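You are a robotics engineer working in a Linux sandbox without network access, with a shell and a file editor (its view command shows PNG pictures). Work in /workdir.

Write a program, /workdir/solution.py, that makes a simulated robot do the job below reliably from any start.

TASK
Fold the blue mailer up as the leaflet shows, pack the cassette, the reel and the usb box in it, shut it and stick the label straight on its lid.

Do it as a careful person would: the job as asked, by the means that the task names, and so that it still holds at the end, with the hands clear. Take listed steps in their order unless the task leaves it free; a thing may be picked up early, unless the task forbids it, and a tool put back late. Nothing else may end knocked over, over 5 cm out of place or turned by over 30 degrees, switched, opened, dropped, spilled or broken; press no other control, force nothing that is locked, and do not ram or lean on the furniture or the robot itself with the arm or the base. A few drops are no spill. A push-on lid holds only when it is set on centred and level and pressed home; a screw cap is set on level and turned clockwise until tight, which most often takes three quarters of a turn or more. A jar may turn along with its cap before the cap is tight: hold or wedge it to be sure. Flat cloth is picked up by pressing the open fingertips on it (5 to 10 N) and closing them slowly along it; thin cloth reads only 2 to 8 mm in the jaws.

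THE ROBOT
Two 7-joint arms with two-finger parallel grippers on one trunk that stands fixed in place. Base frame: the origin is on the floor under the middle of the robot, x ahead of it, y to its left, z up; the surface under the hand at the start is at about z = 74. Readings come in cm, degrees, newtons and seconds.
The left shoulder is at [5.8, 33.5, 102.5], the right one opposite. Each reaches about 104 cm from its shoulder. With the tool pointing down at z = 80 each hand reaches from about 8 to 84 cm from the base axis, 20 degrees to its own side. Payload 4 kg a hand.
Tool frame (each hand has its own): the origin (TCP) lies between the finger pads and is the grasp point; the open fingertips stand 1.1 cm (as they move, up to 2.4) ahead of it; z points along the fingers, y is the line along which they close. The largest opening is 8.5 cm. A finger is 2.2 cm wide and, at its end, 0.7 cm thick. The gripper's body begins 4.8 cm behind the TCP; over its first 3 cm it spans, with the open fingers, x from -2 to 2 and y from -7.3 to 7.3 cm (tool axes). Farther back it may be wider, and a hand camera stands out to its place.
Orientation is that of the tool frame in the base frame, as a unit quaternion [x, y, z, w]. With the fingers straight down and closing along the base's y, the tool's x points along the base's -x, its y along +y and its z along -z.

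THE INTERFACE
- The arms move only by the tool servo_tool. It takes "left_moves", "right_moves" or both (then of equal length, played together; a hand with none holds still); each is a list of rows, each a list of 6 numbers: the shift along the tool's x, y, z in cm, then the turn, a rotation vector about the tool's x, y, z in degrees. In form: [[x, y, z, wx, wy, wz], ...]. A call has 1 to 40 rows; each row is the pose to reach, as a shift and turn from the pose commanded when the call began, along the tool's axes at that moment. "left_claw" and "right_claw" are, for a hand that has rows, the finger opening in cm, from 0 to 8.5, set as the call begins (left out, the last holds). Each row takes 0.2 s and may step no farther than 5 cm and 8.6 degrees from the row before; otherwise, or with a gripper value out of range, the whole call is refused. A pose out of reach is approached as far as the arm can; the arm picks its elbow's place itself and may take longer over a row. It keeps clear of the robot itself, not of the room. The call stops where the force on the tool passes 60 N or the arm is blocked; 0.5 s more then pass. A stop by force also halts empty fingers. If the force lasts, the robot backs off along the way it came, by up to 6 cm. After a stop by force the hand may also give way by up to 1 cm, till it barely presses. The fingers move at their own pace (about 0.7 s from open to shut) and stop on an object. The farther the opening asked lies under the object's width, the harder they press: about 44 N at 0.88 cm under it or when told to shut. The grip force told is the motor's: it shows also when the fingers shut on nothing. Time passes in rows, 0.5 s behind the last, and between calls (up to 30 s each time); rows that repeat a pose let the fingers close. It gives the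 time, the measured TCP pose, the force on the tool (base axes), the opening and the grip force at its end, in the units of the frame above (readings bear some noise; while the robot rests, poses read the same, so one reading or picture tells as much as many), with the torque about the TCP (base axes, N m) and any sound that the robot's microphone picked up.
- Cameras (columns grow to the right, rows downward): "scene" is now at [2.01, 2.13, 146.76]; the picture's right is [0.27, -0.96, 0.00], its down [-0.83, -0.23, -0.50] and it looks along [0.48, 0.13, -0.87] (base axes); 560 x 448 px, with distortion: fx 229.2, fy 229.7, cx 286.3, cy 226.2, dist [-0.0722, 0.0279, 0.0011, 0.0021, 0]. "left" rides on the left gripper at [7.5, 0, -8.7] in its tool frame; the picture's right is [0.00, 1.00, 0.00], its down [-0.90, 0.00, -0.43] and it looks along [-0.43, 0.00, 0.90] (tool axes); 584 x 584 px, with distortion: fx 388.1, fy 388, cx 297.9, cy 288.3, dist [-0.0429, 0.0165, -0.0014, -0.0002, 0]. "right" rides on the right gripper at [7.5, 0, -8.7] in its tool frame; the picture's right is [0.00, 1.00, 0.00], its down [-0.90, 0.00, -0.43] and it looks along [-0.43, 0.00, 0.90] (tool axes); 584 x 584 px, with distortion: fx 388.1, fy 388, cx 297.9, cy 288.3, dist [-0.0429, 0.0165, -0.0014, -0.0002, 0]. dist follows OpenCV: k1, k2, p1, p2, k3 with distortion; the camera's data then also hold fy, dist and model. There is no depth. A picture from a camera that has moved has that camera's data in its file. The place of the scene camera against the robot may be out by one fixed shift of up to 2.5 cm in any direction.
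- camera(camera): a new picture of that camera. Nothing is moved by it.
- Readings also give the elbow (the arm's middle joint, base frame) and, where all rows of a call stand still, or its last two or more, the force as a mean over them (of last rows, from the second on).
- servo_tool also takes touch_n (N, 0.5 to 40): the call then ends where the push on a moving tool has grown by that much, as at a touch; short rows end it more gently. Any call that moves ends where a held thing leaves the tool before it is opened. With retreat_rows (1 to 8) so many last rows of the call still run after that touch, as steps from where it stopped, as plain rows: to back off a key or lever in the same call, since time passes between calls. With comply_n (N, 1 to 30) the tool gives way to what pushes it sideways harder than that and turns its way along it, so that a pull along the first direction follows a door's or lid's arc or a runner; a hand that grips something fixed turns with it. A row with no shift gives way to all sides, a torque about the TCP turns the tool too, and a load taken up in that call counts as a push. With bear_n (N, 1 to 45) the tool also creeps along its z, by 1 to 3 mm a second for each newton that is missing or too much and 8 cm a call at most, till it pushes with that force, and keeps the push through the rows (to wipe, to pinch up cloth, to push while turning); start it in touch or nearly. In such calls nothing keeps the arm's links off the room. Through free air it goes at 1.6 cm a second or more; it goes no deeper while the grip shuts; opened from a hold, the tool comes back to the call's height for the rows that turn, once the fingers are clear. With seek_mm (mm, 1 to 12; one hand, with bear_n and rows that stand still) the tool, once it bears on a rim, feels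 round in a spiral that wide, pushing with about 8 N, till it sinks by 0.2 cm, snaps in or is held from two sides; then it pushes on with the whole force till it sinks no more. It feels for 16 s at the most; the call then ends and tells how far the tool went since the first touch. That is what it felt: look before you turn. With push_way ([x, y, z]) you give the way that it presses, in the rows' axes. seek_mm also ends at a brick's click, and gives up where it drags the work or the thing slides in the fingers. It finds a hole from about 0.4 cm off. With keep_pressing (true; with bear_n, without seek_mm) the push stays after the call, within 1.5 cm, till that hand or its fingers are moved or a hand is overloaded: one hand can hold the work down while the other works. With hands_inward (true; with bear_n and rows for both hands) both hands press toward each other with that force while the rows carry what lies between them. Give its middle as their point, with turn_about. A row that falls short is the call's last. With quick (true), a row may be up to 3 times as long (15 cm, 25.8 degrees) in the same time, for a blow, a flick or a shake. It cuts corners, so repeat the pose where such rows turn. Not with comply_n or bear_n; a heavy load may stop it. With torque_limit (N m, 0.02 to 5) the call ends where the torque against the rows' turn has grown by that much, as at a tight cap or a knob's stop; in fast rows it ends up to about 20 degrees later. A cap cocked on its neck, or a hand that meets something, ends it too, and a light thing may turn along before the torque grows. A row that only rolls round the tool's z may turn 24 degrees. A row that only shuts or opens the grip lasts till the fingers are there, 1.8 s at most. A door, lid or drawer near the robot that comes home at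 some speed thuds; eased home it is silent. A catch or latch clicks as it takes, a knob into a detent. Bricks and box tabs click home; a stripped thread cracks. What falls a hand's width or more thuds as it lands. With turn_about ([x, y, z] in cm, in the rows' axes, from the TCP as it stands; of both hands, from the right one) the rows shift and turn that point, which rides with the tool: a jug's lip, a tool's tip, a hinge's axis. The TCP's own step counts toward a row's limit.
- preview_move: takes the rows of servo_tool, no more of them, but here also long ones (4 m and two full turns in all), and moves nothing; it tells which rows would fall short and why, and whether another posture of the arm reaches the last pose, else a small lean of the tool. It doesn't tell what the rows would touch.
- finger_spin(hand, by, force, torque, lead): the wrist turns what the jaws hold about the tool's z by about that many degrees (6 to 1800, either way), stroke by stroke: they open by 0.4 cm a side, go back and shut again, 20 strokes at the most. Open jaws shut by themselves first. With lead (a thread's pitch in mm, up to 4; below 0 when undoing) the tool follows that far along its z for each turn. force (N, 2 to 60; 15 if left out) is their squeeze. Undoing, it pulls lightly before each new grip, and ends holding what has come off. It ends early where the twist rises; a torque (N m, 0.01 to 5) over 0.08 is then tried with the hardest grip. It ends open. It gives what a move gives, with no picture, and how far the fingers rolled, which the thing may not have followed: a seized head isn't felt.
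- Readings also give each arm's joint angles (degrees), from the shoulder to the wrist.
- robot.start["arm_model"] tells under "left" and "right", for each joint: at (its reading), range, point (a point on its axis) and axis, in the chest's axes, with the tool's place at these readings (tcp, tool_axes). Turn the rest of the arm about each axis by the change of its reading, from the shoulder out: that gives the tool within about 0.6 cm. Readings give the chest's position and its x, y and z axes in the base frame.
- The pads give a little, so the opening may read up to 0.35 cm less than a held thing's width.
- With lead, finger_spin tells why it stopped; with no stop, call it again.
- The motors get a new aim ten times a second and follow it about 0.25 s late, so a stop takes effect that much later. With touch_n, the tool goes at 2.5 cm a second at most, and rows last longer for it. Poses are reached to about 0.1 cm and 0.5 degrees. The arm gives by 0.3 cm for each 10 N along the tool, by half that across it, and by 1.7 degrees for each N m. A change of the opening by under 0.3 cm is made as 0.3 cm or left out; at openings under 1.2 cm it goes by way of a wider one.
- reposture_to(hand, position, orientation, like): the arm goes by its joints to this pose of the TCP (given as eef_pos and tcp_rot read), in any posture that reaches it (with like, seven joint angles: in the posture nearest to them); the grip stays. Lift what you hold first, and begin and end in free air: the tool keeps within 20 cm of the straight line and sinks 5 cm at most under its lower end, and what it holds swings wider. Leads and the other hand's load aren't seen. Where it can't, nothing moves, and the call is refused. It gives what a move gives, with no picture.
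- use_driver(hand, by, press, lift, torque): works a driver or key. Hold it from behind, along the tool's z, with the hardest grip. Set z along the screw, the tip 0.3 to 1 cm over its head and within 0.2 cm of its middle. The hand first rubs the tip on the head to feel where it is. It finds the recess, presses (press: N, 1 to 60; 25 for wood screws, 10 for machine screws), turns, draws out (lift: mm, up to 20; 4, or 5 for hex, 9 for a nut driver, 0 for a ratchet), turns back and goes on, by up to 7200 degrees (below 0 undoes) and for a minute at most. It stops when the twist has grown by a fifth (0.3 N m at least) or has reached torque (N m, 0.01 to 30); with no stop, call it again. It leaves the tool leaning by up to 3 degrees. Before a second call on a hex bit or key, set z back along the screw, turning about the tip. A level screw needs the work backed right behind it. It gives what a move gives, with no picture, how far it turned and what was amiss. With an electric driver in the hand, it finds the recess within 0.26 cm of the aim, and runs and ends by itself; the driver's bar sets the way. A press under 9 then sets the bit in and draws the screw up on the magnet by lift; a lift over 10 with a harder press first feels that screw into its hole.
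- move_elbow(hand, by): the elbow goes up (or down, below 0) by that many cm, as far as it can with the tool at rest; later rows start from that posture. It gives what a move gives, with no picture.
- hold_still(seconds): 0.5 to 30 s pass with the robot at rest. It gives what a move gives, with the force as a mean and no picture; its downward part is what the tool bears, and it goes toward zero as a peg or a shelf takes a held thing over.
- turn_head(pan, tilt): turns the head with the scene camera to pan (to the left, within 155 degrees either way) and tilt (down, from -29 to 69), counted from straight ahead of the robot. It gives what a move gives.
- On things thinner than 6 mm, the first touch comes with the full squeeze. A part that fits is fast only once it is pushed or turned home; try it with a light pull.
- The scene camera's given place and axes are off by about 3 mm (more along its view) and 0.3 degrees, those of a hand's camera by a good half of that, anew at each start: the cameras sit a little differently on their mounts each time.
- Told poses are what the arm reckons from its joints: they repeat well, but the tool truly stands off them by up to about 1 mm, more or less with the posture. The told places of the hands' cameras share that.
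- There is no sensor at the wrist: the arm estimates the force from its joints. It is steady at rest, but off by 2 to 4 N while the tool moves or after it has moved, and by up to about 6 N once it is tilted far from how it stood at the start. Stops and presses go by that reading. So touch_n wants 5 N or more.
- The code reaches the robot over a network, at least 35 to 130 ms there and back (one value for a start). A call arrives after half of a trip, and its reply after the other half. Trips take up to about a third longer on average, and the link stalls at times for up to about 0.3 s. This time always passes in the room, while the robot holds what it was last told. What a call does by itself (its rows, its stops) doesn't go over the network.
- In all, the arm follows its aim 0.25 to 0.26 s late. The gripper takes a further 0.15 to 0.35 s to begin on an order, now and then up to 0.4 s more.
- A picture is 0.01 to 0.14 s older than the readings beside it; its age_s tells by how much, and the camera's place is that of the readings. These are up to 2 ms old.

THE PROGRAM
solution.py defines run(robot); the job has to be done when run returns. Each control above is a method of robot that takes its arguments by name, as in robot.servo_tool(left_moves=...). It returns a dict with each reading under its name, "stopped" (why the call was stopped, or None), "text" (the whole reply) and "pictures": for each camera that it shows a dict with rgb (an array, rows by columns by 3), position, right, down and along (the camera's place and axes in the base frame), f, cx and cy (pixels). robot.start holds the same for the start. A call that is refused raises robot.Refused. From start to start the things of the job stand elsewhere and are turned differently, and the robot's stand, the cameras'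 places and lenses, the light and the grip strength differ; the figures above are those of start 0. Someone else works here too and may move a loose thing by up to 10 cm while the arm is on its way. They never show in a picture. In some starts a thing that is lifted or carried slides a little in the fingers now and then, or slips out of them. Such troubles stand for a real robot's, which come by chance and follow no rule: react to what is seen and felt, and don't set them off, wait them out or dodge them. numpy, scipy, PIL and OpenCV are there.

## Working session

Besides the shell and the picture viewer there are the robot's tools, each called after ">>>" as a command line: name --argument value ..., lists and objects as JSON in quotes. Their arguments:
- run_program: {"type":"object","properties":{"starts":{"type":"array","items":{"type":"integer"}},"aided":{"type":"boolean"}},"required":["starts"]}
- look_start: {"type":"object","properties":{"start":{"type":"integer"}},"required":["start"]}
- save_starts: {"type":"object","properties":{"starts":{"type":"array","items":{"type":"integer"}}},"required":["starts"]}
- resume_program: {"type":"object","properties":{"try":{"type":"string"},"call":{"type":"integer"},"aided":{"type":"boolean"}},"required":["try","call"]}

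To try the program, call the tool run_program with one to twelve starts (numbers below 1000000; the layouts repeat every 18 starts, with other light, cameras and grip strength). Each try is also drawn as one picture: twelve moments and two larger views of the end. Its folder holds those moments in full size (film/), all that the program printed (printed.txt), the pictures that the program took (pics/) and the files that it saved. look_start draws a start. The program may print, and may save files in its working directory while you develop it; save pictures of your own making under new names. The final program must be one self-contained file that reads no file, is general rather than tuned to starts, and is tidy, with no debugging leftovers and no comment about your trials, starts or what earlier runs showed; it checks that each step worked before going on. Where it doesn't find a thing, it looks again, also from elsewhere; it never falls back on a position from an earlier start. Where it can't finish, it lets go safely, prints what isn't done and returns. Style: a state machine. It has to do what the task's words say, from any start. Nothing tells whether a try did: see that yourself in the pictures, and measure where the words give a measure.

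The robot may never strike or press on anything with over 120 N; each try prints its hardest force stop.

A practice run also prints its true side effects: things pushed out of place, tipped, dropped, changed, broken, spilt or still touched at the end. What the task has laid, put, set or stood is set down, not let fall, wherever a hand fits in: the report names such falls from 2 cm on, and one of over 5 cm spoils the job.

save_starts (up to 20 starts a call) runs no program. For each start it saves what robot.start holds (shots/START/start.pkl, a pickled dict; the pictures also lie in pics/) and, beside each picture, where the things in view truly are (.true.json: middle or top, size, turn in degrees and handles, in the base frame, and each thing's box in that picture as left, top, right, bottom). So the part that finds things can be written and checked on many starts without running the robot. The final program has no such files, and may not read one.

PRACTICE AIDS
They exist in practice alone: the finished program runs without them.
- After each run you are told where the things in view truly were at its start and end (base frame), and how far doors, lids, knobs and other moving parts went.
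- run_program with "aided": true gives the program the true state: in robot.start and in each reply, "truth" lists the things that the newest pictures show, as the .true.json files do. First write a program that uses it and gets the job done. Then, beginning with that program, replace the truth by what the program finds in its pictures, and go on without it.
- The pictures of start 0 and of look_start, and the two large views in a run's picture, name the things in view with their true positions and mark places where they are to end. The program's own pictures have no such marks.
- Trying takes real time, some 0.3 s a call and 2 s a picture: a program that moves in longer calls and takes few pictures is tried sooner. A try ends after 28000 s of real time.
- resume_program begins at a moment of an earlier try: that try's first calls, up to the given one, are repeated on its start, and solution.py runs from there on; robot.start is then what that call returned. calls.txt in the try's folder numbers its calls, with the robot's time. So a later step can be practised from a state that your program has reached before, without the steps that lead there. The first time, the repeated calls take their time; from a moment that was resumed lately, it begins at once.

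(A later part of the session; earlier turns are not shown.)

```bash
cd /workdir; grep -v "go_home\|peer\|look:" runs/071_start105/log.txt | cut -c1-170 | head -34
```

```text
STATE 1 pack call 250 t 0
  252 591s hover:1101<drag:1107 r[72.9,-46.0,89.8]F[0,0,0]w0.00g25 |   
  253 596s drag:1108<take:1118 r[73.1,-43.4,79.8]F[1,1,-1]w0.00g25 |   
  254 599s drag:1109<take:1118 r[70.0,-43.0,78.1]F[2,-0,5]w0.00g25 |  UB@70.9,-43.5,74.8,-86.0t0  
FAILED the usb box had to be drawn clear first
STATE 2 recover call 254 t 599
  255 600s back_off:1235<recover:1841 r[69.9,-44.8,84.5]F[-0,1,0]w0.00g25 |   
  256 601s back_off:1238<recover:1841 l[44.4,-4.7,100.0]F[2,2,-1]w0.00g25 |   
  257 608s back_off:1240<recover:1841 l[44.3,12.0,100.1]F[1,0,1]w0.00g24 |   
  258 610s back_off:1238<recover:1841 r[70.0,-44.8,99.6]F[-1,2,0]w0.00g25 |   
  259 611s back_off:1240<recover:1841 r[70.0,-44.8,99.6]F[-0,1,0]w0.00g26 |   
  260 612s back_off:1238<recover:1841 l[44.4,12.0,100.1]F[1,0,2]w0.00g24 |   
  261 612s back_off:1240<recover:1841 l[44.4,12.0,100.1]F[1,0,2]w0.00g24 |   
  262 613s back_off:1238<recover:1841 r[70.0,-44.8,99.6]F[-0,1,0]w0.00g25 |   
  263 614s back_off:1240<recover:1841 r[70.0,-44.8,99.6]F[-0,1,0]w0.00g25 |   
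LOOK 269 46.7,-19.7,-89.7 lid=-13 cpu0.5  || off 0.01,0.06,-0.1 
STATE 3 pack call 268 t 625
  282 641s find_items:1061<find_items:1940 r[67.0,-41.6,101.8]F[1,0,-0]w0.00g25 |   
ITEMS UB:70.6,-43.6,93(off 0.1,0.1,1) reel:57.5,-41.1,3(off -0.0,0.1,0) cassette:38.8,-42.6,0(off 0.1,0.1,-0)
STATE 4 pack call 282 t 641
  283 644s hover:1101<take:1122 r[70.5,-42.5,88.4]F[-0,1,-1]w6.04g0 |   
  285 646s take:1127<pack:1608 r[70.6,-43.1,79.4]F[-0,0,-1]w6.04g0 |   
  286 648s take:1128<pack:1608 r[70.6,-43.3,76.4]F[1,0,0]w6.04g0 |   
  287 650s take:1129<pack:1608 r[70.6,-43.3,76.4]F[1,0,0]w4.12g16 |   
  288 656s pack:1612 r[46.4,-17.4,85.0]F[0,-1,-0]w4.12g16 |  UB@46.7,-17.4,83.4,0.0t0  
  289 660s set_down:1138<pack:1613 r[46.8,-17.4,76.9]F[-1,0,1]w4.12g16 |  UB@47.0,-17.4,75.3,0.0t1  
  290 662s set_down:1144<pack:1613 r[46.8,-17.4,76.9]F[-1,0,1]w5.04g0 |   
  291 662s pack:1618 r[47.4,-17.4,79.7]F[-0,0,1]w5.04g0 |   
  292 664s pack:1619 r[47.4,-20.8,79.7]F[-1,1,0]w0.00g25 |   
  293 666s pack:1620 r[47.4,-18.9,77.4]F[0,0,1]w0.00g25 |  BM@46.7,-19.3,74.1,-90.0t0 UB@47.1,-14.8,75.1,0.0t0  
  294 667s pack:1621 r[46.8,-19.0,86.5]F[1,-0,-0]w0.00g25 |   
LOOK 296 46.7,-19.4,-89.9 lid=-13 cpu0.5  || off -0.00,0.07,0.1 
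STATE 5 pack call 295 t 670
```

```bash
cd /workdir/src && cat mk.sh && cat dev.sh && ./mk.sh && wc /workdir/solution.py && ls /workdir /workdir/runs | head -120
```

```text
#!/bin/sh
# usage: mk.sh [dev file...]  (joined after the program)
cd /workdir/src && cat a_base.py b_hands.py c_mailer.py d_sight.py e_table.py f_plan.py g_body.py h_job.py "$@" > ../solution.py && python3 -m py_compile ../solution.py
#!/bin/sh
# usage: dev.sh "override=True, stop='pack'" [run:stateIndex[:call:stateName] ...]   builds solution.py with the hook
cd /workdir/src && python3 - "$@" <<'P'
import sys,pickle,zlib,base64
s=f'OPT.update({sys.argv[1]})\n'; R=[]
for spec in sys.argv[2:]:
    a=spec.split(':'); D=pickle.load(open(f'/workdir/runs/{a[0]}/dev.pkl','rb')); st=dict(D['states'][int(a[1])])
    if len(a)>2: st['call']=int(a[2]); st['state']=(a[3],*(a[4:] or st['state'][1:]))
    st['joints']=min(D['joints'],key=lambda j:abs(j[0]-st['call']))[1:]; R.append(st); print(a[0],'resume at call',st['call'],st['state'])
if R: s+=f"OPT['resume'] = {base64.b64encode(zlib.compress(pickle.dumps(R))).decode()!r}\n"
open('x_opt.py','w').write(s)
P
./mk.sh x_hook.py x_opt.py
 1864 12800 95629 /workdir/solution.py
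/workdir:
__pycache__
dev
pics
runs
shots
solution.py
src
src_047
src_061
src_067
src_069
src_070
start0

/workdir/runs:
002_start8
003_start6
004_start9
005_start9
006_start9
007_start9
008_start9
009_start9
010_start9
011_start6
012_start9
013_start9
014_start9
015_start9
016_start27
016_start45
016_start9
017_start9
018_start9
019_start9
020_start6
021_start6
022_start6
023_start6
024_start6
025_start6
026_start6
027_start6
028_start6
029_start6
030_start6
031_start6
032_start6
033_start6
034_start6
035_start6
036_start6
037_start6
038_start6
039_start6
040_start6
041_start6
042_start6
043_start6
044_start6
045_start18
045_start19
045_start20
045_start21
045_start22
045_start23
045_start24
045_start25
045_start26
045_start27
045_start28
045_start29
046_start6
047_start30
047_start32
047_start37
047_start40
047_start42
047_start45
048_start48
048_start49
048_start50
048_start51
048_start52
048_start53
048_start56
048_start62
049_start51
050_start51
051_start51
052_start51
053_start51
054_start51
055_start51
056_start51
057_start51
058_start42
061_start48
061_start49
061_start50
061_start51
061_start52
061_start53
061_start56
061_start61
061_start62
061_start64
062_start53
063_start50
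064_start53
065_start53
066_start51
067_start72
067_start73
067_start75
067_start76
067_start77
067_start78
```

```bash
cd /workdir/src && cat a_base.py b_hands.py c_mailer.py
```

```text
import math
import re
from collections import Counter
from contextlib import suppress

import numpy as np
import cv2
from scipy.spatial.transform import Rotation as Rot

TABLE = 74.0
SIDE = {'left': -1, 'right': 1}
CAM_AT = np.array([7.5, 0, -8.7])
CAM_AXES = np.array([[0, 1, 0], [-0.9023, 0, -0.4311], [-0.4311, 0, 0.9023]]).T
UP = np.array([0, 0, 1.0])
JOINT_STIFFNESS = np.array([115e3] * 4 + [60e3] * 3)
TOOL_GIVE = np.diag([0.015, 0.015, 0.03])


class Failed(Exception):
    """A step that did not work."""


def vec(*v):
    return np.array(v, float)


def unit(v):
    v = np.asarray(v, float)
    return v / np.linalg.norm(v)


def wrap(a, about=0.0, period=360.0):
    return (a - about + period / 2) % period - period / 2 + about


def turn(axis, deg):
    return cv2.Rodrigues(np.asarray(axis, float) * math.radians(deg))[0]


def heading(deg):
    return vec(math.cos(math.radians(deg)), math.sin(math.radians(deg)), 0)


def tool(lean_x, lean_y, camera):
    """Tool axes: the wrist leans toward +x and +y by these degrees, the camera stands at that heading."""
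    return turn((-lean_y, lean_x, 0), 1) @ turn(UP, camera) @ np.diag([1.0, -1, -1])


def facing(way, camera):
    """Tool axes with the fingers along this way and the camera on that side."""
    z = unit(way)
    x = unit(camera - (camera @ z) * z)
    return np.array([x, np.cross(z, x), z]).T


def untool(R, hand):
    """The arguments of tool() for these axes, with the heading in the range that this wrist can turn through."""
    up = -R[:, 2]
    size = math.hypot(up[0], up[1])
    lean = up[:2] / max(size, 1e-9) * math.degrees(math.atan2(size, up[2]))
    x = turn((-lean[1], lean[0], 0), -1) @ R[:, 0]
    return vec(*lean, wrap(math.degrees(math.atan2(x[1], x[0])), 60 * SIDE[hand]))


def tip_length(opening):
    """How far the fingertips stand ahead of the TCP."""
    return math.sqrt(5.715 ** 2 - (opening / 2 - 0.53) ** 2) - 3.3


def corner(R, way, opening=0.0):
    """The point of the fingertips, in tool axes, that lies farthest along a direction."""
    d = np.clip(8 * R.T @ way, -1, 1)
    return vec(1.1 * d[0], (opening / 2 + 0.7) * d[1], tip_length(opening))


def ramp(x, xs, ys):
    return float(np.interp(x, xs, ys))


def other(hand):
    return 'left' if hand == 'right' else 'right'


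def gripper_balls(pose, opening):
    """Balls (x, y, z, radius) that cover a gripper with its camera, some 0.6 cm too large."""
    w = opening / 2
    finger = (w + 0.4, 1.4, 1.4), (w + 0.5, -0.3, 1.6), (w + 1.3, -2.4, 2.2), (w / 2 + 2.8, -4.6, 2.6), (3.8 + 0.28 * w, -7.4, 3)
    shape = np.array([(0, s * y, z, r) for s in (-1, 1) for y, z, r in finger] + [(0, 0, z, 4.8) for z in range(-9, -30, -4)]
                     + [(8.3, 0, -9.7, 2.8), (5, 2, -15, 4), (5, -2, -15, 4)])
    return np.c_[shape[:, :3] @ pose[1].T + pose[0], shape[:, 3]]


def arm_span(hand, pose):
    """From the wrist's centre to the shoulder, with the tool at this pose."""
    return vec(5.8, -33.5 * SIDE[hand], 102.5) - pose[0] + 31 * pose[1][:, 2]


def twist(hand, span, camera):
    """How far the camera's heading lies from the way that the arm points, toward the end of the wrist's range at 180."""
    return SIDE[hand] * (camera - np.degrees(np.arctan2(-span[1], -span[0])))


def steepness(span):
    """How steeply the upper arm has to rise, with the elbow up. Near upright the shoulder's joints wind up."""
    size = np.linalg.norm(span)
    return math.degrees(math.acos(min(1, (size ** 2 + 778) / (84 * size))) - math.asin(span[2] / size))


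def in_reach(hand, pose):
    """The pose, leaning about its fingertips by as little as the arm needs to get there."""
    p, R = pose
    tip = p + 2 * R[:, 2]
    for _ in range(120):
        span = arm_span(hand, (p, R))
        size = np.linalg.norm(span)
        if 25.5 < size < 72.2 and steepness(span) < 80:
            break
        R = turn(unit(np.cross(span, R[:, 2])), math.copysign(0.3, size - 65)) @ R
        p = tip - 2 * R[:, 2]
    return p, R


def viewing(hand, target, distance, lean, camera):
    """A pose in reach in which the hand's camera has the target in the part of its picture that the fingers leave free."""
    lean, camera = vec(*lean), wrap(camera, 60 * SIDE[hand])
    for _ in range(80):
        R = tool(*lean, camera)
        p = target - R @ (CAM_AT + distance * vec(-0.26, 0, 0.966))
        span = arm_span(hand, (p, R))
        size = np.linalg.norm(span)
        if not 30 < size < 69 or steepness(span) > 76:
            lean += unit(span[:2]) * np.sign(size - 65)
        elif twist(hand, span, camera) > 165:
            camera -= 2 * SIDE[hand]
        else:
            break
    return p, R


class Hands:
    """Moves the arms along poses (position, axes) given in the base frame."""

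    def __init__(self, robot):
        self.robot = robot
        self.last = dict(robot.start)
        self.aim = {h: self.pose(h) for h in SIDE}
        self.claw = {h: self.opening(h) for h in SIDE}
        self.carrying, self.heard = False, ''

    def pose(self, hand):
        return vec(*self.last[hand + '_eef_pos']), Rot.from_quat(self.last[hand + '_tcp_rot']).as_matrix()

    def force(self, hand):
        return vec(*self.last[hand + '_wrist_force'])

    def opening(self, hand):
        return self.last[hand + '_gripper_width']

    def grips(self, hand):
        """Whether something keeps the fingers from closing as far as they were told."""
        return self.opening(hand) > self.claw[hand] + 0.15

    def lag(self, hand):
        return self.pose(hand)[0] - self.aim[hand][0]

    def softness(self, hand):
        """The matrix that takes a force on the fingertips to how far they give."""
        model = self.robot.start['arm_model'][hand]
        R, t, points, axes = np.eye(3), np.zeros(3), [], []
        for now, then, point, axis in zip(self.last[hand + '_joint angles'], model['at'], model['point'], model['axis']):
            points.append(R @ point + t)
            axes.append(R @ axis)
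            E = turn(unit(axis), now - then)
            R, t = R @ E, t + R @ (point - E @ point)
        J = np.cross(axes, R @ model['tcp'] + t - np.array(points)).T
        axes = self.aim[hand][1]
        return J @ np.diag(1 / JOINT_STIFFNESS) @ J.T + axes @ TOOL_GIVE @ axes.T

    def load(self, hand):
        """The force on the tool, told from how far it stands off its aim."""
        return np.linalg.solve(self.softness(hand), self.lag(hand))

    def pushing(self, hand, pose, force):
        """The aim that makes the tool, stopped at this pose, push with this force."""
        return pose[0] + self.softness(hand) @ force, pose[1]

    def rows(self, hand, poses, step):
        """Steps through the poses, turning by lean and heading so that the wrist keeps within its range."""
        out = [self.aim[hand]]
        for p1, R1 in poses:
            (p0, R0), n = out[-1], 1
            a0, a1 = untool(R0, hand), untool(R1, hand)
            while True:
                leg = out[-1:] + [in_reach(hand, (p0 + (p1 - p0) * k / n, tool(*(a0 + (a1 - a0) * k / n)))) for k in range(1, n + 1)]
                worst = max(max(np.linalg.norm(q - p) / min(step, 4.8), np.linalg.norm(cv2.Rodrigues(R.T @ S)[0]) / 0.14) for (p, R), (q, S) in zip(leg, leg[1:]))
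                if worst < 1.001 and n >= abs(a1[2] - a0[2]) / 8 or n > 150:
                    break
                n = max(n + 1, math.ceil(n * min(worst, 3) - 0.01))
            out += leg[1:]
        return out[1:]

    def move(self, paths, claws=None, step=4.0, rest=0, retry=True, **how):
        """Runs each hand through its poses; returns why it stopped early, or None."""
        rows = {h: self.rows(h, poses, step) for h, poses in paths.items()}
        n = max(map(len, rows.values())) + rest
        rows = {h: r + r[-1:] * (n - len(r)) for h, r in rows.items()}
        claws = {h: float(w) for h, w in (claws or {}).items() if w is not None}
        self.claw.update(claws)
        while n:
            size = min(n, 40)
            for h, r in rows.items():
                for k in range(1, size):
                    if np.trace(self.aim[h][1].T @ r[k][1]) < -0.8:
                        size = k
                        break
            args = {}
            for h, r in rows.items():
                p0, R0 = self.aim[h]
                args[h + '_moves'] = [[*map(float, R0.T @ (p - p0)), *map(float, Rot.from_matrix(R0.T @ R).as_rotvec(degrees=True))]
                                      for p, R in r[:size]]
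            self.last.update(self.robot.servo_tool(**args, **{h + '_claw': w for h, w in claws.items()}, **how))
            self.heard += ' '.join(re.findall('heard.*', self.last['text']))
            why = self.last['stopped'] or ('out of reach' if 'out of reach' in self.last['text'] else None)
            if why:
                slid = not self.carrying and re.search(r'row (\d+).*held thing left', why)
                cramped = retry and re.search(r"row (\d+): the arm would meet the robot's body", self.last['text'])
                for h in rows if cramped else ():
                    self.last.update(self.robot.move_elbow(hand=h, by=20))
                aims, self.aim = self.aim, {h: self.pose(h) for h in SIDE}
                if not (slid or cramped):
                    return why
                left = {h: rows[h][int((slid or cramped)[1]) - 1:] if h in rows else [aims[h]] for h in SIDE}
                return self.move(left, step=step, retry=not cramped, **how)
            for h in rows:
                self.aim[h], rows[h] = rows[h][size - 1], rows[h][size:]
            n, claws = n - size, {}
        return None

    def go(self, hand, *poses, claw=None, **how):
        why = self.move({hand: poses}, {hand: claw}, **how)
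        if why:
            raise Failed(f'the {hand} hand was stopped: {why}')

    def both(self, left, right, claws=(None, None), **how):
        why = self.move({'left': left, 'right': right}, dict(zip(SIDE, claws)), **how)
        if why:
            raise Failed(f'the hands were stopped: {why}')

    def press(self, hand, pose, way, force):
        """Pushes on what the fingertips meet at about this pose, feeding on till the force is there. Returns where they stand."""
        p, R = self.pushing(hand, pose, force * way)
        for _ in range(4):
            self.go(hand, (p, R), step=0.7, rest=1)
            short = force + self.load(hand) @ way
            if short < 2:
                break
            p, R = self.pushing(hand, (p, R), (short + 1) * way)
        return self.pose(hand)[0]

    def settle(self):
        """With the hands at rest in free air: takes them to be aimed where they stand."""
        self.aim = {h: self.pose(h) if np.linalg.norm(self.lag(h)) > 0.25 else self.aim[h] for h in SIDE}

    def wound(self, hand):
        shoulder, lift = self.last[hand + '_joint angles'][:2]
        return abs(shoulder) > 110 or lift < -15

    def raised(self, hand, height):
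        """The present aim, moved straight up to at least this height over the table."""
        p, R = self.aim[hand]
        return vec(p[0], p[1], max(p[2], TABLE + height)), R

    def reposture(self, hand, pose, joints):
        """Takes the arm to a pose, by its joints if they stand far from these and there is such a way."""
        if abs(vec(*self.last[hand + '_joint angles']) - joints).max() > 60:
            with suppress(self.robot.Refused):
                self.last.update(self.robot.reposture_to(hand=hand, position=pose[0].tolist(), orientation=Rot.from_matrix(pose[1]).as_quat().tolist(), like=joints))
                self.aim[hand] = self.pose(hand)
        self.go(hand, pose)

    def turn_head(self, pan):
        self.last.update(self.robot.turn_head(pan=pan, tilt=58))

    def wait(self, seconds):
        self.last.update(self.robot.hold_still(seconds=seconds))

    def balls(self, hand):
        """Balls (x, y, z, radius) that cover the gripper and the arm."""
        p, R = self.pose(hand)
        arm = np.linspace(p - 31 * R[:, 2], vec(*self.last[hand + '_elbow']), 9)
        return np.vstack([gripper_balls((p, R), self.opening(hand)), np.c_[arm, np.full(9, 7.0)]])

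    def picture(self, camera):
        self.last.update(self.robot.camera(camera=camera))
        return self.last['pictures'][camera]


CARD = 0.3


def mailer_panels():
    """The blank as name: (parent, point on the crease, its axis, outline). X runs along the box, Y toward the lid."""
    def strip(x, y0, y1):
        return [(-x, y0), (x, y0), (x, y1), (-x, y1)]
    tuck = [(7.8, 23.06), (7.8, 26.6), (7.5, 27.75), (6.65, 28.6), (5.5, 28.9)]
    panels = {'base': (None, (0, 5.65), (-1, 0), strip(9.32, -5.65, 5.65)),
              'front': ('base', (0, -5.65), (-1, 0), strip(9.1, -12.12, -5.65)),
              'back': ('base', (0, 5.65), (1, 0), strip(9.1, 5.65, 12.14)),
              'lid': ('back', (0, 12.14), (1, 0), strip(8.18, 12.14, 23.06)),
              'tuck': ('lid', (0, 23.06), (1, 0), tuck + [(-x, y) for x, y in tuck[::-1]])}
    ear = [(9.0, 6.0), (14.2, 6.0), (14.2, 10.35), (11.7, 11.75), (9.0, 11.9)]
    sides = {'outer': ('base', [(9.32, -5.8), (15.83, -5.8), (15.83, 5.8), (9.32, 5.8)]),
             'top': ('outer', [(15.83, -5.35), (16.5, -5.35), (16.5, 5.35), (15.83, 5.35)]),
             'inner': ('top', [(16.5, -5.33), (22.7, -5.05), (22.7, 5.05), (16.5, 5.33)]),
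             'back ear': ('back', ear),
             'front ear': ('front', [(x, -y) for x, y in ear]),
             'wing': ('lid', [(8.18, 12.3), (9.6, 12.7), (11.0, 13.65), (12.4, 15.1), (13.75, 17.05), (13.75, 20.4), (8.18, 22.35)])}
    for hand, s in SIDE.items():
        for name, (parent, outline) in sides.items():
            panels[f'{hand} {name}'] = (f'{hand} {parent}' if parent in sides else parent, (s * outline[0][0], 0), (0, -s),
                                        [(s * x, y) for x, y in outline])
    return {name: (parent, vec(*at, CARD / 2), vec(*axis, 0), np.array(outline, float))
            for name, (parent, at, axis, outline) in panels.items()}


PANELS = mailer_panels()


class Mailer:
    """Where the mailer lies and how far each crease is folded."""

    def __init__(self, x, y, yaw, folds=None):
        self.x, self.y, self.yaw = x, y, yaw
        self.folds = {name: 0.0 for name in PANELS}
        self.folds.update(folds or {})
        self.known = None

    def folded(self, folds):
        return Mailer(self.x, self.y, self.yaw, {**self.folds, **folds})

    def frames(self):
        """For each panel, the axes and origin that take a point of the flat blank to where the panel now has it."""
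        if self.known is None:
            done = {None: (turn(UP, self.yaw), vec(self.x, self.y, TABLE))}
            for name, (parent, at, axis, _) in PANELS.items():
                (R0, t0), R = done[parent], turn(axis, self.folds[name])
                done[name] = R0 @ R, t0 + R0 @ (at - R @ at)
            self.known = tuple(map(np.array, zip(*list(done.values())[1:])))
        return self.known

    def frame(self, panel='base'):
        return tuple(part[list(PANELS).index(panel)] for part in self.frames())

    def point(self, x, y, z=0.0, panel='base'):
        R, t = self.frame(panel)
        return R @ vec(x, y, z) + t

    def tool(self, lean_x, lean_y, camera=-90):
        return turn(UP, self.yaw) @ tool(lean_x, lean_y, camera)

    def tip_at(self, x, y, z, R, opening=0.0):
        """The pose with the lowest point of the fingertips at this place of the mailer's frame."""
        return self.point(x, y, z) - R @ corner(R, -UP, opening), R

    def way(self, x, y, z=0.0):
        return turn(UP, self.yaw) @ vec(x, y, z)

    def face_push(self, panel, x, y, R, gap=0.0, tip=None):
        """The pose in which the fingertips touch the panel's outer face at this point of the blank."""
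        if tip is None:
            tip = corner(R, self.frame(panel)[0][:, 2])
        return self.point(x, y, -gap, panel) - R @ tip, R

    def edge_push(self, panel, x, y, along, R, overlap, gap=0.0, opening=0.0):
        """The pose in which the panel's edge lies on the side of the shut fingers, this far up from their tips.

        Where the tips would then pass through the panel, they touch its face instead."""
        P = self.frame(panel)[0]
        edge, inward, z = self.point(x, y, 0, panel), P[:, 2], R[:, 2]
        outward = P @ vec(along[1], -along[0], 0)
        toward = unit(np.cross(P @ vec(*along, 0), z))
        toward *= np.sign(toward @ (inward - outward))
        depth = z @ inward
        if depth > 0:
            z, toward = unit(z - depth * inward), inward
        p = edge + overlap * z - gap * toward - R @ corner(R, toward, opening)
        sunk = TABLE - 0.05 - (p + R @ corner(R, -UP, opening))[2]
        return p + max(sunk, 0) / R[2, 2] * R[:, 2], R
```

```bash
cd /workdir/src && cat d_sight.py e_table.py
```

```text
class View:
    """One picture, with its camera and the balls that stand for the arms at that moment."""

    def __init__(self, camera, picture, balls, trims):
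        self.camera, self.balls, self.trims = camera, balls, trims
        self.rgb = cv2.GaussianBlur(picture['rgb'].astype(np.float32), (0, 0), 0.6)
        red, blue = self.rgb[..., 0], self.rgb[..., 2]
        self.blue = np.clip(((blue - red) / (blue + red + 25) - 0.15) / 0.2, 0, 1)
        self.dark = -np.log(self.rgb.mean(2) + 25)
        self.told = vec(*picture['position'])
        self.axes = np.array([picture['right'], picture['down'], picture['along']], float).T
        self.focal = vec(picture['f'], picture.get('fy', picture['f']))
        self.middle = vec(picture['cx'], picture['cy'])
        self.dist = picture.get('dist', [0] * 5)

    @property
    def eye(self):
        return self.told + self.axes @ self.trims[self.camera][:3]

    def rays(self, points):
        d = (points - self.eye) @ (self.axes @ turn(self.trims[self.camera][3:6], 1))
        return np.clip(d[..., :2] / np.maximum(d[..., 2:], 0.1), -2, 2)

    def pixels(self, points):
        x, y = np.moveaxis(self.rays(points), -1, 0)
        k1, k2, p1, p2, k3 = self.dist
        r = x * x + y * y
        bent = np.stack([x * k + 2 * p1 * x * y + p2 * (r + 2 * x * x), y * k + p1 * (r + 2 * y * y) + 2 * p2 * x * y], -1)
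        return bent * self.focal + self.middle

    def shows(self, points):
        """Which points lie in the picture with no part of the robot before them."""
        uv = self.pixels(points)
        inside = ((uv > 5) & (uv < vec(*self.blue.shape[::-1]) - 6)).all(-1)
        if self.camera != 'scene':
            inside &= self.rays(points)[..., 1] < 0.06
        d, c = points - self.eye, self.balls[:, :3] - self.eye
        length = np.linalg.norm(d, axis=-1, keepdims=True)
        along = d / length @ c.T
        nearest = np.clip(along, 0, length)
        return inside & ((c * c).sum(1) - 2 * along * nearest + nearest ** 2 > self.balls[:, 3] ** 2).all(-1)

    def plan(self, image, grid):
        """The image as it falls on these points."""
        return sample(image, self.pixels(grid))


def sample(image, uv):
    if not uv.size:
        return np.zeros(uv.shape[:-1] + image.shape[2:])
    flat = uv.reshape(-1, uv.shape[-2], 2).astype(np.float32)
    parts = [cv2.remap(image, flat[k:k + 30000], None, cv2.INTER_LINEAR) for k in range(0, len(flat), 30000)]
    return np.concatenate(parts).reshape(uv.shape[:-1] + image.shape[2:])


def along_outline(outline, spacing):
    """Evenly spread points of a convex outline and the outward normals there."""
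    points, normals = [], []
    for a, b in zip(outline, np.roll(outline, -1, 0)):
        n = max(1, round(np.linalg.norm(b - a) / spacing))
        normal = unit((b[1] - a[1], a[0] - b[0]))
        points += [a + (b - a) * (k + 0.5) / n for k in range(n)]
        normals += [normal * np.sign(normal @ (a - outline.mean(0)))] * n
    return np.array(points), np.array(normals)


def depth_in(outline, points):
    """How far points lie inside a convex outline (below 0: outside)."""
    at, normals = along_outline(outline, 1e3)
    return ((at * normals).sum(1) - points[..., :2] @ normals.T).min(-1)


def mailer_edges():
    """Points along all the panels' borders: panel, place, outward normal, and the crease they lie on ('' for none)."""
    rows = []
    for k, (name, (_, _, _, outline)) in enumerate(PANELS.items()):
        for p, n in zip(*along_outline(outline, 0.8)):
            crease = ''
            for part, (parent, _, _, shape) in PANELS.items():
                if (parent == name or part == PANELS[name][0]) and depth_in(shape, p + 0.15 * n) > 0:
                    crease = part if parent == name else name
            rows.append((k, (*p, 0), (*n, 0), crease))
    return tuple(map(np.array, zip(*rows)))


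EDGE_PANEL, EDGE_AT, EDGE_OUT, EDGE_CREASE = mailer_edges()


def covered(frames, eye, points, slack):
    """Whether a panel lies on the way from the eye to each point, at least this far before it."""
    hit = np.zeros(len(points), bool)
    length = np.linalg.norm(points - eye, axis=1)
    for (R, t), (_, _, _, outline) in zip(zip(*frames), PANELS.values()):
        a, d = (eye - t) @ R, (points - eye) @ R
        k = (CARD / 2 - a[2]) / np.where(abs(d[:, 2]) < 1e-6, 1e-6, d[:, 2])
        hit |= (k > 0) & ((1 - k) * length > slack) & (depth_in(outline, a + k[:, None] * d) > -0.12)
    return hit


class Contour:
    """The edges of the mailer that a view should show."""

    def __init__(self, mailer, view):
        self.view = view
        frames = mailer.frames()
        R = frames[0][EDGE_PANEL]
        turned = lambda v: np.einsum('nij,nj->ni', R, v)
        middle = turned(EDGE_AT + (0, 0, CARD / 2)) + frames[1][EDGE_PANEL]
        sight = middle - view.eye
        reach = np.linalg.norm(sight, axis=1)
        tangent = turned(np.cross(UP, EDGE_OUT))
        across = np.cross(tangent, sight / reach[:, None])
        size = np.linalg.norm(across, axis=1)
        across *= (np.sign((across * turned(EDGE_OUT)).sum(1)) / np.maximum(size, 1e-6))[:, None]
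        face = CARD / 2 * (1 + np.sign((across * R[:, :, 2]).sum(1)))
        points = middle + (face - CARD / 2)[:, None] * R[:, :, 2]
        bent = np.array([not c or abs(mailer.folds[c]) > 35 for c in EDGE_CREASE])
        rim = ~covered(frames, view.eye, points + 0.45 * across, -1e3)
        keep = (size > 0.25) & (bent | rim) & view.shows(points) & ~covered(frames, view.eye, points + 0.15 * across, 0.7)
        self.panel, self.local = EDGE_PANEL[keep], (EDGE_AT + face[:, None] * UP)[keep]
        self.points, self.across, self.rim, self.size = points[keep], across[keep], rim[keep], size[keep]
        self.uv = view.pixels(self.points)
        step = (view.pixels(self.points + 0.1 * self.across) - self.uv) * 10
        line = view.pixels(self.points + 0.1 * tangent[keep]) - self.uv
        normal = line[:, ::-1] * (1, -1) / np.linalg.norm(line, axis=1, keepdims=True)
        scale = (step * normal).sum(1)
        self.normal, self.scale = normal * np.sign(scale)[:, None], abs(scale)

    def shifts(self, mailer):
        """How far, in cm across the line of sight, each edge point would move with the mailer standing so."""
        R, t = mailer.frames()
        uv = self.view.pixels(np.einsum('nij,nj->ni', R[self.panel], self.local) + t[self.panel])
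        return ((uv - self.uv) * self.normal).sum(1) / self.scale + self.view.trims[self.view.camera][6]

    def measure(self, reach):
        """Where the picture has each edge, in cm outward, and how much that counts."""
        pitch = 0.12 if self.view.camera == 'scene' else 0.05
        n, side = round(reach / pitch), 5
        s = np.arange(-n - side, n + side + 1) * pitch
        uv = self.uv[:, None] + s[:, None] * (self.normal * self.scale[:, None])[:, None]
        rgb, blue = sample(self.view.rgb, uv), sample(self.view.blue, uv)
        at = lambda a, k: a[:, side + k:a.shape[1] - side + k]
        slope = np.linalg.norm(rgb[:, 3:] - rgb[:, :-3], axis=2)
        before, here, after = (slope[:, side - 2 + k:side - 1 + k + 2 * n] + slope[:, side - 1 + k:side + k + 2 * n] for k in (-1, 0, 1))
        contrast = np.linalg.norm(at(rgb, 3) - at(rgb, -3), axis=2) / (np.maximum(at(rgb, 3), at(rgb, -3)).max(2) + 30)
        inner = np.maximum(at(blue, -side), at(blue, -3))
        worth = np.where(self.rim[:, None], 1 - at(blue, side), 0.4) * inner * np.clip(contrast / 0.3, 0, 1) ** 2
        worth *= (here >= before) & (here > after)
        places = s[side:-side] + pitch * np.clip((after - before) / (4 * here - 2 * before - 2 * after + 1e-6), -0.5, 0.5)
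        best = (worth * np.exp(-0.5 * (places / (0.6 * reach)) ** 2)).argmax(1)
        rows = np.arange(len(best))
        return places[rows, best], worth[rows, best] * self.size


def fit_mailer(views, mailer, loose, spread=(1.0, 1.0, 3.0), calibrate=False):
    """Fits the mailer's place and the folds named in loose (name: spread) to the edges in the views.

    With calibrate, the cameras' trims are fitted too. Returns the mailer and the share of its outline that was found."""
    trims = views[0].trims
    cameras = sorted({v.camera for v in views}) if calibrate else []
    first = np.concatenate([(mailer.x, mailer.y, mailer.yaw), [mailer.folds[n] for n in loose], np.zeros(7 * len(cameras))])
    sigma = np.concatenate([spread, list(loose.values()), *[TRIM_SPREAD[c] for c in cameras]])
    x = np.concatenate([first[:3 + len(loose)], *[trims[c] for c in cameras]])

    def state(x):
        trims.update(zip(cameras, x[3 + len(loose):].reshape(-1, 7)))
        return Mailer(*x[:3], {**mailer.folds, **dict(zip(loose, x[3:]))})
    for reach in (1.6, 1.2, 0.8, 0.6, 0.45, 0.35):
        contours = [Contour(state(x), v) for v in views]
        found, worth = map(np.concatenate, zip(*[c.measure(reach) for c in contours]))
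        rim = np.concatenate([c.rim for c in contours])
        noise = np.concatenate([np.full(len(c.rim), 0.5 if c.view.camera == 'scene' else 0.3) for c in contours])
        shifts = lambda m: np.concatenate([c.shifts(m) for c in contours])
        now = shifts(state(x))
        J = np.array([(shifts(state(x + 0.01 * e)) - now) / 0.01 for e in np.eye(len(x))]).T
        dx = np.zeros(len(x))
        for _ in range(5):
            miss = found - now - J @ dx
            w = worth * (rim | (reach < 1)) / noise ** 2 / (1 + (miss / (0.35 * reach)) ** 2)
            dx = np.linalg.solve(J.T * w @ J + np.diag(sigma ** -2.0), J.T @ (w * (found - now)) + (first - x) / sigma ** 2)
        x = x + dx
    return state(x), float(np.mean(((worth > 0.15) & (abs(miss) < 0.25))[rim])) if rim.any() else 0.0


def search_mailer(view, mailer, xs, ys, yaws, margin):
    """The place among these at which the mailer's outline best parts blue from not blue."""
    best = -np.inf, mailer
    shifts = np.stack(np.meshgrid(xs - mailer.x, ys - mailer.y, [0.0], indexing='ij'), -1).reshape(-1, 1, 3)
    for yaw in yaws:
        c = Contour(Mailer(mailer.x, mailer.y, yaw, mailer.folds), view)
        some = np.flatnonzero(c.rim)[::2]
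        if len(some) > 10:
            inner, outer = (view.plan(view.blue, c.points[some] + k * c.across[some] + shifts) for k in (-margin, margin))
            score = (inner - outer).mean(1)
            if score.max() > best[0]:
                dx, dy, _ = shifts[score.argmax(), 0]
                best = score.max(), Mailer(mailer.x + dx, mailer.y + dy, yaw, mailer.folds)
    return best[1]


def agreement(views, mailer):
    """How well the edges in the views bear out the mailer standing so."""
    total = 0
    for contour in (Contour(mailer, view) for view in views):
        found, worth = contour.measure(0.8)
        apart = np.linalg.norm(contour.uv[:, None] - contour.uv, axis=2) / contour.scale
        crowd = np.exp(-(apart / 0.6) ** 2).sum(1)
        total += ((worth * np.exp(-(found / 0.6) ** 2) - np.where(contour.rim, 0.35, 0.04)) / crowd).sum()
    return total


def find_mailer(views, before, expected, fixed):
    """The mailer as the views show it, after a step that may have moved it and should have given the expected folds."""
    def best(tries, likeliest):
        return max(tries, key=lambda m: agreement(views, m) + (m is likeliest))

    def fit(m):
        loose = {name: 12.0 if name in expected else 4.0 for name, fold in m.folds.items() if name in expected or (abs(fold) > 3 and name not in fixed)}
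        return fit_mailer(views, m, loose)
    mailer = before.folded(expected)
    for reach in 5, 16:
        steps = np.linspace(-reach, reach, 21)
        near = search_mailer(views[0], mailer, mailer.x + steps, mailer.y + steps, mailer.yaw + 3 * steps[::1 + (reach < 10)], reach / 8)
        mailer = best([mailer, fit_mailer(views, near, {})[0]], mailer)
        if expected:
            part = lambda k: mailer.folded({name: before.folds[name] + k * (a - before.folds[name]) for name, a in expected.items()})
            mailer = best([mailer, *map(part, np.arange(0, 1, 0.06))], mailer)
        mailer, share = fit(mailer)
        for name, a in expected.items():
            angles = np.arange(min(a, before.folds[name]) - 12, max(a, before.folds[name]) + 24, 6)
            other_way = best([mailer] + [mailer.folded({name: angle}) for angle in angles], mailer)
            if other_way is not mailer:
                mailer, share = fit(other_way)
        if share > 0.6:
            return mailer
    raise Failed('the mailer was not found')


TRIM_SPREAD = {'scene': (1.5, 1.5, 1.5, 0.3, 0.3, 0.3, 0.1), **{h: (0.17, 0.17, 0.25, 0.17, 0.17, 0.17, 0.03) for h in SIDE}}


CELL = 0.5
GRID = np.stack(np.meshgrid(np.arange(12, 102, CELL), np.arange(-68, 60, CELL), [TABLE], indexing='ij'), -1)[:, :, 0]


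def disc(radius):
    n = 2 * round(radius / CELL) + 1
    return cv2.getStructuringElement(cv2.MORPH_ELLIPSE, (n, n))


def morph(mask, how, radius):
    return cv2.morphologyEx(mask.astype(np.uint8), how, disc(radius)) > 0


def rectangle(length, width):
    return np.array([(-1, -1), (1, -1), (1, 1), (-1, 1)]) * (length / 2, width / 2)


ITEM_HEIGHT = 1.6
ITEMS = {'usb box': rectangle(8.0, 4.2), 'cassette': rectangle(7.4, 5.2),
         'reel': np.array([2.7 * heading(a)[:2] for a in range(0, 360, 20)])}
# For each item: the mix of colours in which its print stands out, and where on its top that lies.
PRINTS = {'usb box': ((1, -1, 0), lambda x, y: y > 0.9),
          'cassette': ((1, 1, 0), lambda x, y: (abs(x) < 3.1) & (abs(y + 1.1) < 1) | (np.hypot(abs(x) - 1.25, y - 1.15) < 0.7)),
          'reel': ((-1, 0, 0), lambda x, y: abs(np.hypot(x, y) - 1.5) < 0.6)}
SEEN, SURE = 0.4, 0.47
LABEL = rectangle(10.0, 9.1)
LABEL_HEIGHT = 7.5
FEEDER = rectangle(12.0, 14.2) + (0, 2.5)


def edge_map(view, patch, blur):
    """The edges that a view shows on a level patch: their doubled direction, with a length from 0 to 1."""
    soft = cv2.GaussianBlur(np.sqrt(view.plan(view.rgb, patch)), (0, 0), blur)
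    gx, gy = (cv2.Sobel(soft, cv2.CV_32F, *d) * blur for d in ((1, 0), (0, 1)))
    form = np.stack([(gx * gx - gy * gy).sum(2), 2 * (gx * gy).sum(2)], -1)
    size = np.linalg.norm(form, axis=2, keepdims=True) + 1e-6
    seen = cv2.resize(view.shows(patch[::8, ::8]).astype(np.float32), soft.shape[:2])[..., None]
    peak = cv2.dilate(size, np.ones((5, 5), np.uint8))[..., None]
    return form / (peak + 6) * (peak / (peak + 100)) ** 0.25 * seen


def fit_slab(views, outline, thickness, near, reach, yaws):
    """Where about this point of its top face a slab best lies on the views' edges: middle, turn and score."""
    at, out = (np.c_[a, np.zeros(len(a))] for a in along_outline(outline, 0.6))
    size = reach + 3 + np.linalg.norm(outline, axis=1).max()
    span = np.arange(-size, size, 0.1)
    patch = np.stack(np.meshgrid(span, span, [0.0]), -1)[:, :, 0] + near
    middle, yaw = np.zeros(3), 0
    for blur, half, step, turns in ((2.0, reach, 0.3, yaws), (1.0, min(reach, 0.9), 0.1, range(-5, 6)), (1.0, 0.1, 0.033, np.arange(-1, 1.1, 0.25))):
        maps = [edge_map(view, patch, blur) for view in views]
        offsets = np.arange(-half, half + 1e-6, step)
        places = middle + np.stack(np.meshgrid(offsets, offsets, [0.0]), -1).reshape(-1, 3)
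        best = []
        for a in yaw + np.asarray(turns, float):
            R, score = turn(UP, a), 0
            nx, ny, _ = (normals := out @ R.T).T
            for view, edges in zip(views, maps):
                read = lambda points: sample(edges, ((places[:, None] + points)[..., :2] + size) / 0.1)
                along = lambda e: np.maximum(e[..., 0] * (nx * nx - ny * ny) + e[..., 1] * 2 * nx * ny, 0)
                top = at @ R.T
                back = (view.eye - near - middle - top) * thickness / (view.eye[2] - near[2] + thickness)
                rim = top + back * ((back * normals).sum(1, keepdims=True) > 0)
                score += (0.75 * along(read(rim)) + 0.25 * along(read(top)) - 0.5 * along(read(rim + (0.3 + 0.3 * blur) * normals))).mean(1)
            best.append((score.max() / len(views), a, score.argmax()))
        score, yaw, k = max(best)
        middle = places[k]
    return near + middle, yaw, float(score)


def fit_label(view, ground, middle, yaw):
    """Where about this place the label best stands out from its ground, an image of how dark or blue the view is: middle, turn and score."""
    at, out = (np.c_[a, np.zeros(len(a))] for a in along_outline(LABEL, 0.6))

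    def contrast(places, a, margin):
        inner, outer = (view.plan(ground, places[:, None] + (at + k * out) @ turn(UP, a).T) for k in (-margin, margin))
        return (outer - inner).mean(1)
    for margin, reach, turns in (0.45, 4, range(-44, 45, 4)), (0.15, 0.6, range(-5, 6)), (0.06, 0.2, np.arange(-1.5, 1.6, 0.25)):
        steps = np.linspace(-reach, reach, 21)
        places = middle + np.stack(np.meshgrid(steps, steps, [0.0]), -1).reshape(-1, 3)
        scores = np.array([contrast(places, yaw + a, 0.55 if view.camera == 'scene' else margin) for a in turns])
        i, k = np.unravel_index(scores.argmax(), scores.shape)
        middle, yaw = places[k], yaw + turns[i]
    return middle, yaw, float(contrast(middle[None], yaw, 0.5)[0])


def footprint(mailer):
    """Which points of the table the flat blank covers."""
    R, t = mailer.frame()
    return np.any([depth_in(outline, (GRID - t) @ R) > -0.3 for *_, outline in PANELS.values()], 0)


def points_in(outline):
    span = np.arange(-10, 10, 0.2)
    points = np.stack(np.meshgrid(span, span, [0.0]), -1).reshape(-1, 3)
    return points[depth_in(outline, points) > 0.25]


def fit_item(views, name, near, reach):
    """Where about this point an item lies: its middle and turn, and how well the last view shows its outline and print there."""
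    outline, (mix, mark), view = ITEMS[name], PRINTS[name], views[-1]
    middle, yaw, score = fit_slab(views, outline, ITEM_HEIGHT, near, reach, [0] if name == 'reel' else range(0, 180, 6))
    if len(views) > 1:
        score = fit_slab([view], outline, ITEM_HEIGHT, middle, 0.3, [yaw])[2]
    points = points_in(outline)
    top = middle + points @ turn(UP, yaw).T
    tone = view.plan(view.rgb, top) @ mix
    likeness = max(np.mean((tone - tone.mean()) * m) / m.std() for m in (mark(*points.T[:2]), mark(*-points.T[:2]))) / (tone.std() + 0.5)
    return middle, yaw, score + 0.2 * likeness - 0.5 * view.plan(view.blue, top).mean()


def hidden(mailer, eye, top):
    """How much of the ground about this point the mailer hides from an eye."""
    return covered(mailer.frames(), eye, top + 2 * np.c_[ITEMS['reel'], np.zeros(len(ITEMS['reel']))], 0).mean()


class Table:
    """The table's borders and the large things on it, found around the flat blank."""

    def __init__(self, view, mailer):
        blank = footprint(mailer)
        self.around = morph(blank, cv2.MORPH_DILATE, 5) & ~morph(blank, cv2.MORPH_DILATE, 1.5)
        bare, blue, dim = self.colours(view)
        x, y = GRID[..., 0], GRID[..., 1]
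        top = morph(bare, cv2.MORPH_OPEN, 1) | blank
        self.near = x[np.argmax(top[:, abs(y[0] - mailer.y) < 30].mean(1) > 0.5), 0] + 1
        self.right = y[0, np.argmax(top[(x[:, 0] > self.near) & (x[:, 0] < self.near + 40)].mean(0) > 0.5)] + 0.3
        fence = blue & (dim > 0.3) & ~blank
        self.far = x[np.argmax(fence[:, (y[0] > self.right + 2) & (y[0] < self.right + 40)].mean(1) > 0.6), 0] - 0.3
        self.inside = (x > self.near + 1) & (x < self.far - 1.2) & (y > self.right + 0.5)
        taken = morph(morph(morph(~bare & ~(blank & blue) & self.inside, cv2.MORPH_OPEN, 0.5), cv2.MORPH_CLOSE, 1), cv2.MORPH_OPEN, 1)
        _, part, stats, _ = cv2.connectedComponentsWithStats(taken.astype(np.uint8))
        self.large = taken & ((stats[part, 4] * CELL ** 2 > 170) | (stats[part, 0] + stats[part, 2] == len(y[0])))
        label = self.label_place(view)
        if label:
            feeder = depth_in(FEEDER, (GRID - label[0]) @ turn(UP, label[1])) > 0
            self.large |= feeder | (taken & np.isin(part, part[feeder]) & (y > y[feeder].min()))

    def places(self):
        """Where the mailer is best worked on: flat, and once its right side is done."""
        left, x = GRID[self.large][:, 1].min(), min(max(47, self.near + 14.5), self.far - 29.6)
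        y = ramp(x, (44, 47), (-3, -1))
        return Mailer(x, min(y, left - 28.5), -88), Mailer(max(min(47.5, x + 1), self.near + 9.5), min(y, left - 35), -90)

    def colours(self, view, level=GRID, leeway=0.6):
        """Where the view shows bare table, where blue, and how much dimmer than the table it is."""
        tone, blue = np.log(view.plan(view.rgb, level) + 8), view.plan(view.blue, level) > 0.7
        change = np.median(np.log(view.plan(view.rgb, GRID)[self.around] + 8), 0) - tone
        paler, dim = change @ (-1, 1, 0), change[..., 1]
        gap = np.percentile(paler[(paler > 0.04) & (dim < 0.5) & ~blue], 25)
        return (paler < leeway * gap) & (dim < 0.9) & ~blue, blue, dim

    def label_place(self, view):
        """The middle and turn of the label, a white patch with the feeder's dark top behind it, or None."""
        level = GRID + LABEL_HEIGHT * UP
        _, blue, dim = self.colours(view, level)
        paper, dark = (~blue & (dim < 0.35)).astype(np.float32), ((dim > 0.6) & view.shows(level)).astype(np.float32)
        score = cv2.blur(paper, (15, 15)) * np.roll(cv2.blur(dark, (19, 7)), -13, 0)
        score[~self.inside | (GRID[..., 0] > self.far - 20) | (GRID[..., 1] < 10)] = 0
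        fits = []
        for _ in range(3):
            near = level.reshape(-1, 3)[score.argmax()]
            fits.append(fit_label(view, view.dark, near, -90))
            score[np.linalg.norm(level - near, axis=2) < 7] = 0
        middle, yaw, score = max(fits, key=lambda fit: fit[2])
        return (middle, yaw) if score > 0.4 and paper[np.linalg.norm(level - middle, axis=2) < 4].mean() > 0.4 else None

    def spots(self, view, mailer, least):
        """The places on the right hand's side where small things lie, the plainest first."""
        bare, blue, dim = self.colours(view, leeway=0.47)
        odd = (~bare | (dim > 0.7)) & ~morph(morph(blue, cv2.MORPH_OPEN, 1), cv2.MORPH_DILATE, 0.5) & self.inside & (GRID[..., 0] < self.far - 3) & (GRID[..., 1] < 10)
        small = morph(morph(odd, cv2.MORPH_CLOSE, 1.5), cv2.MORPH_OPEN, 1) & ~morph(self.large, cv2.MORPH_DILATE, 2)
        if mailer.folds['back'] > 45:
            small[small] = ~covered(mailer.frames(), view.eye, GRID[small], -1e3)
        mass, spots = cv2.GaussianBlur(small.astype(np.float32), (0, 0), 1.8 / CELL), []
        while mass.max() > least and len(spots) < 7:
            spots.append(GRID.reshape(-1, 3)[mass.argmax()])
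            mass[np.linalg.norm(GRID - spots[-1], axis=2) < 5.5] = 0
        return spots
```

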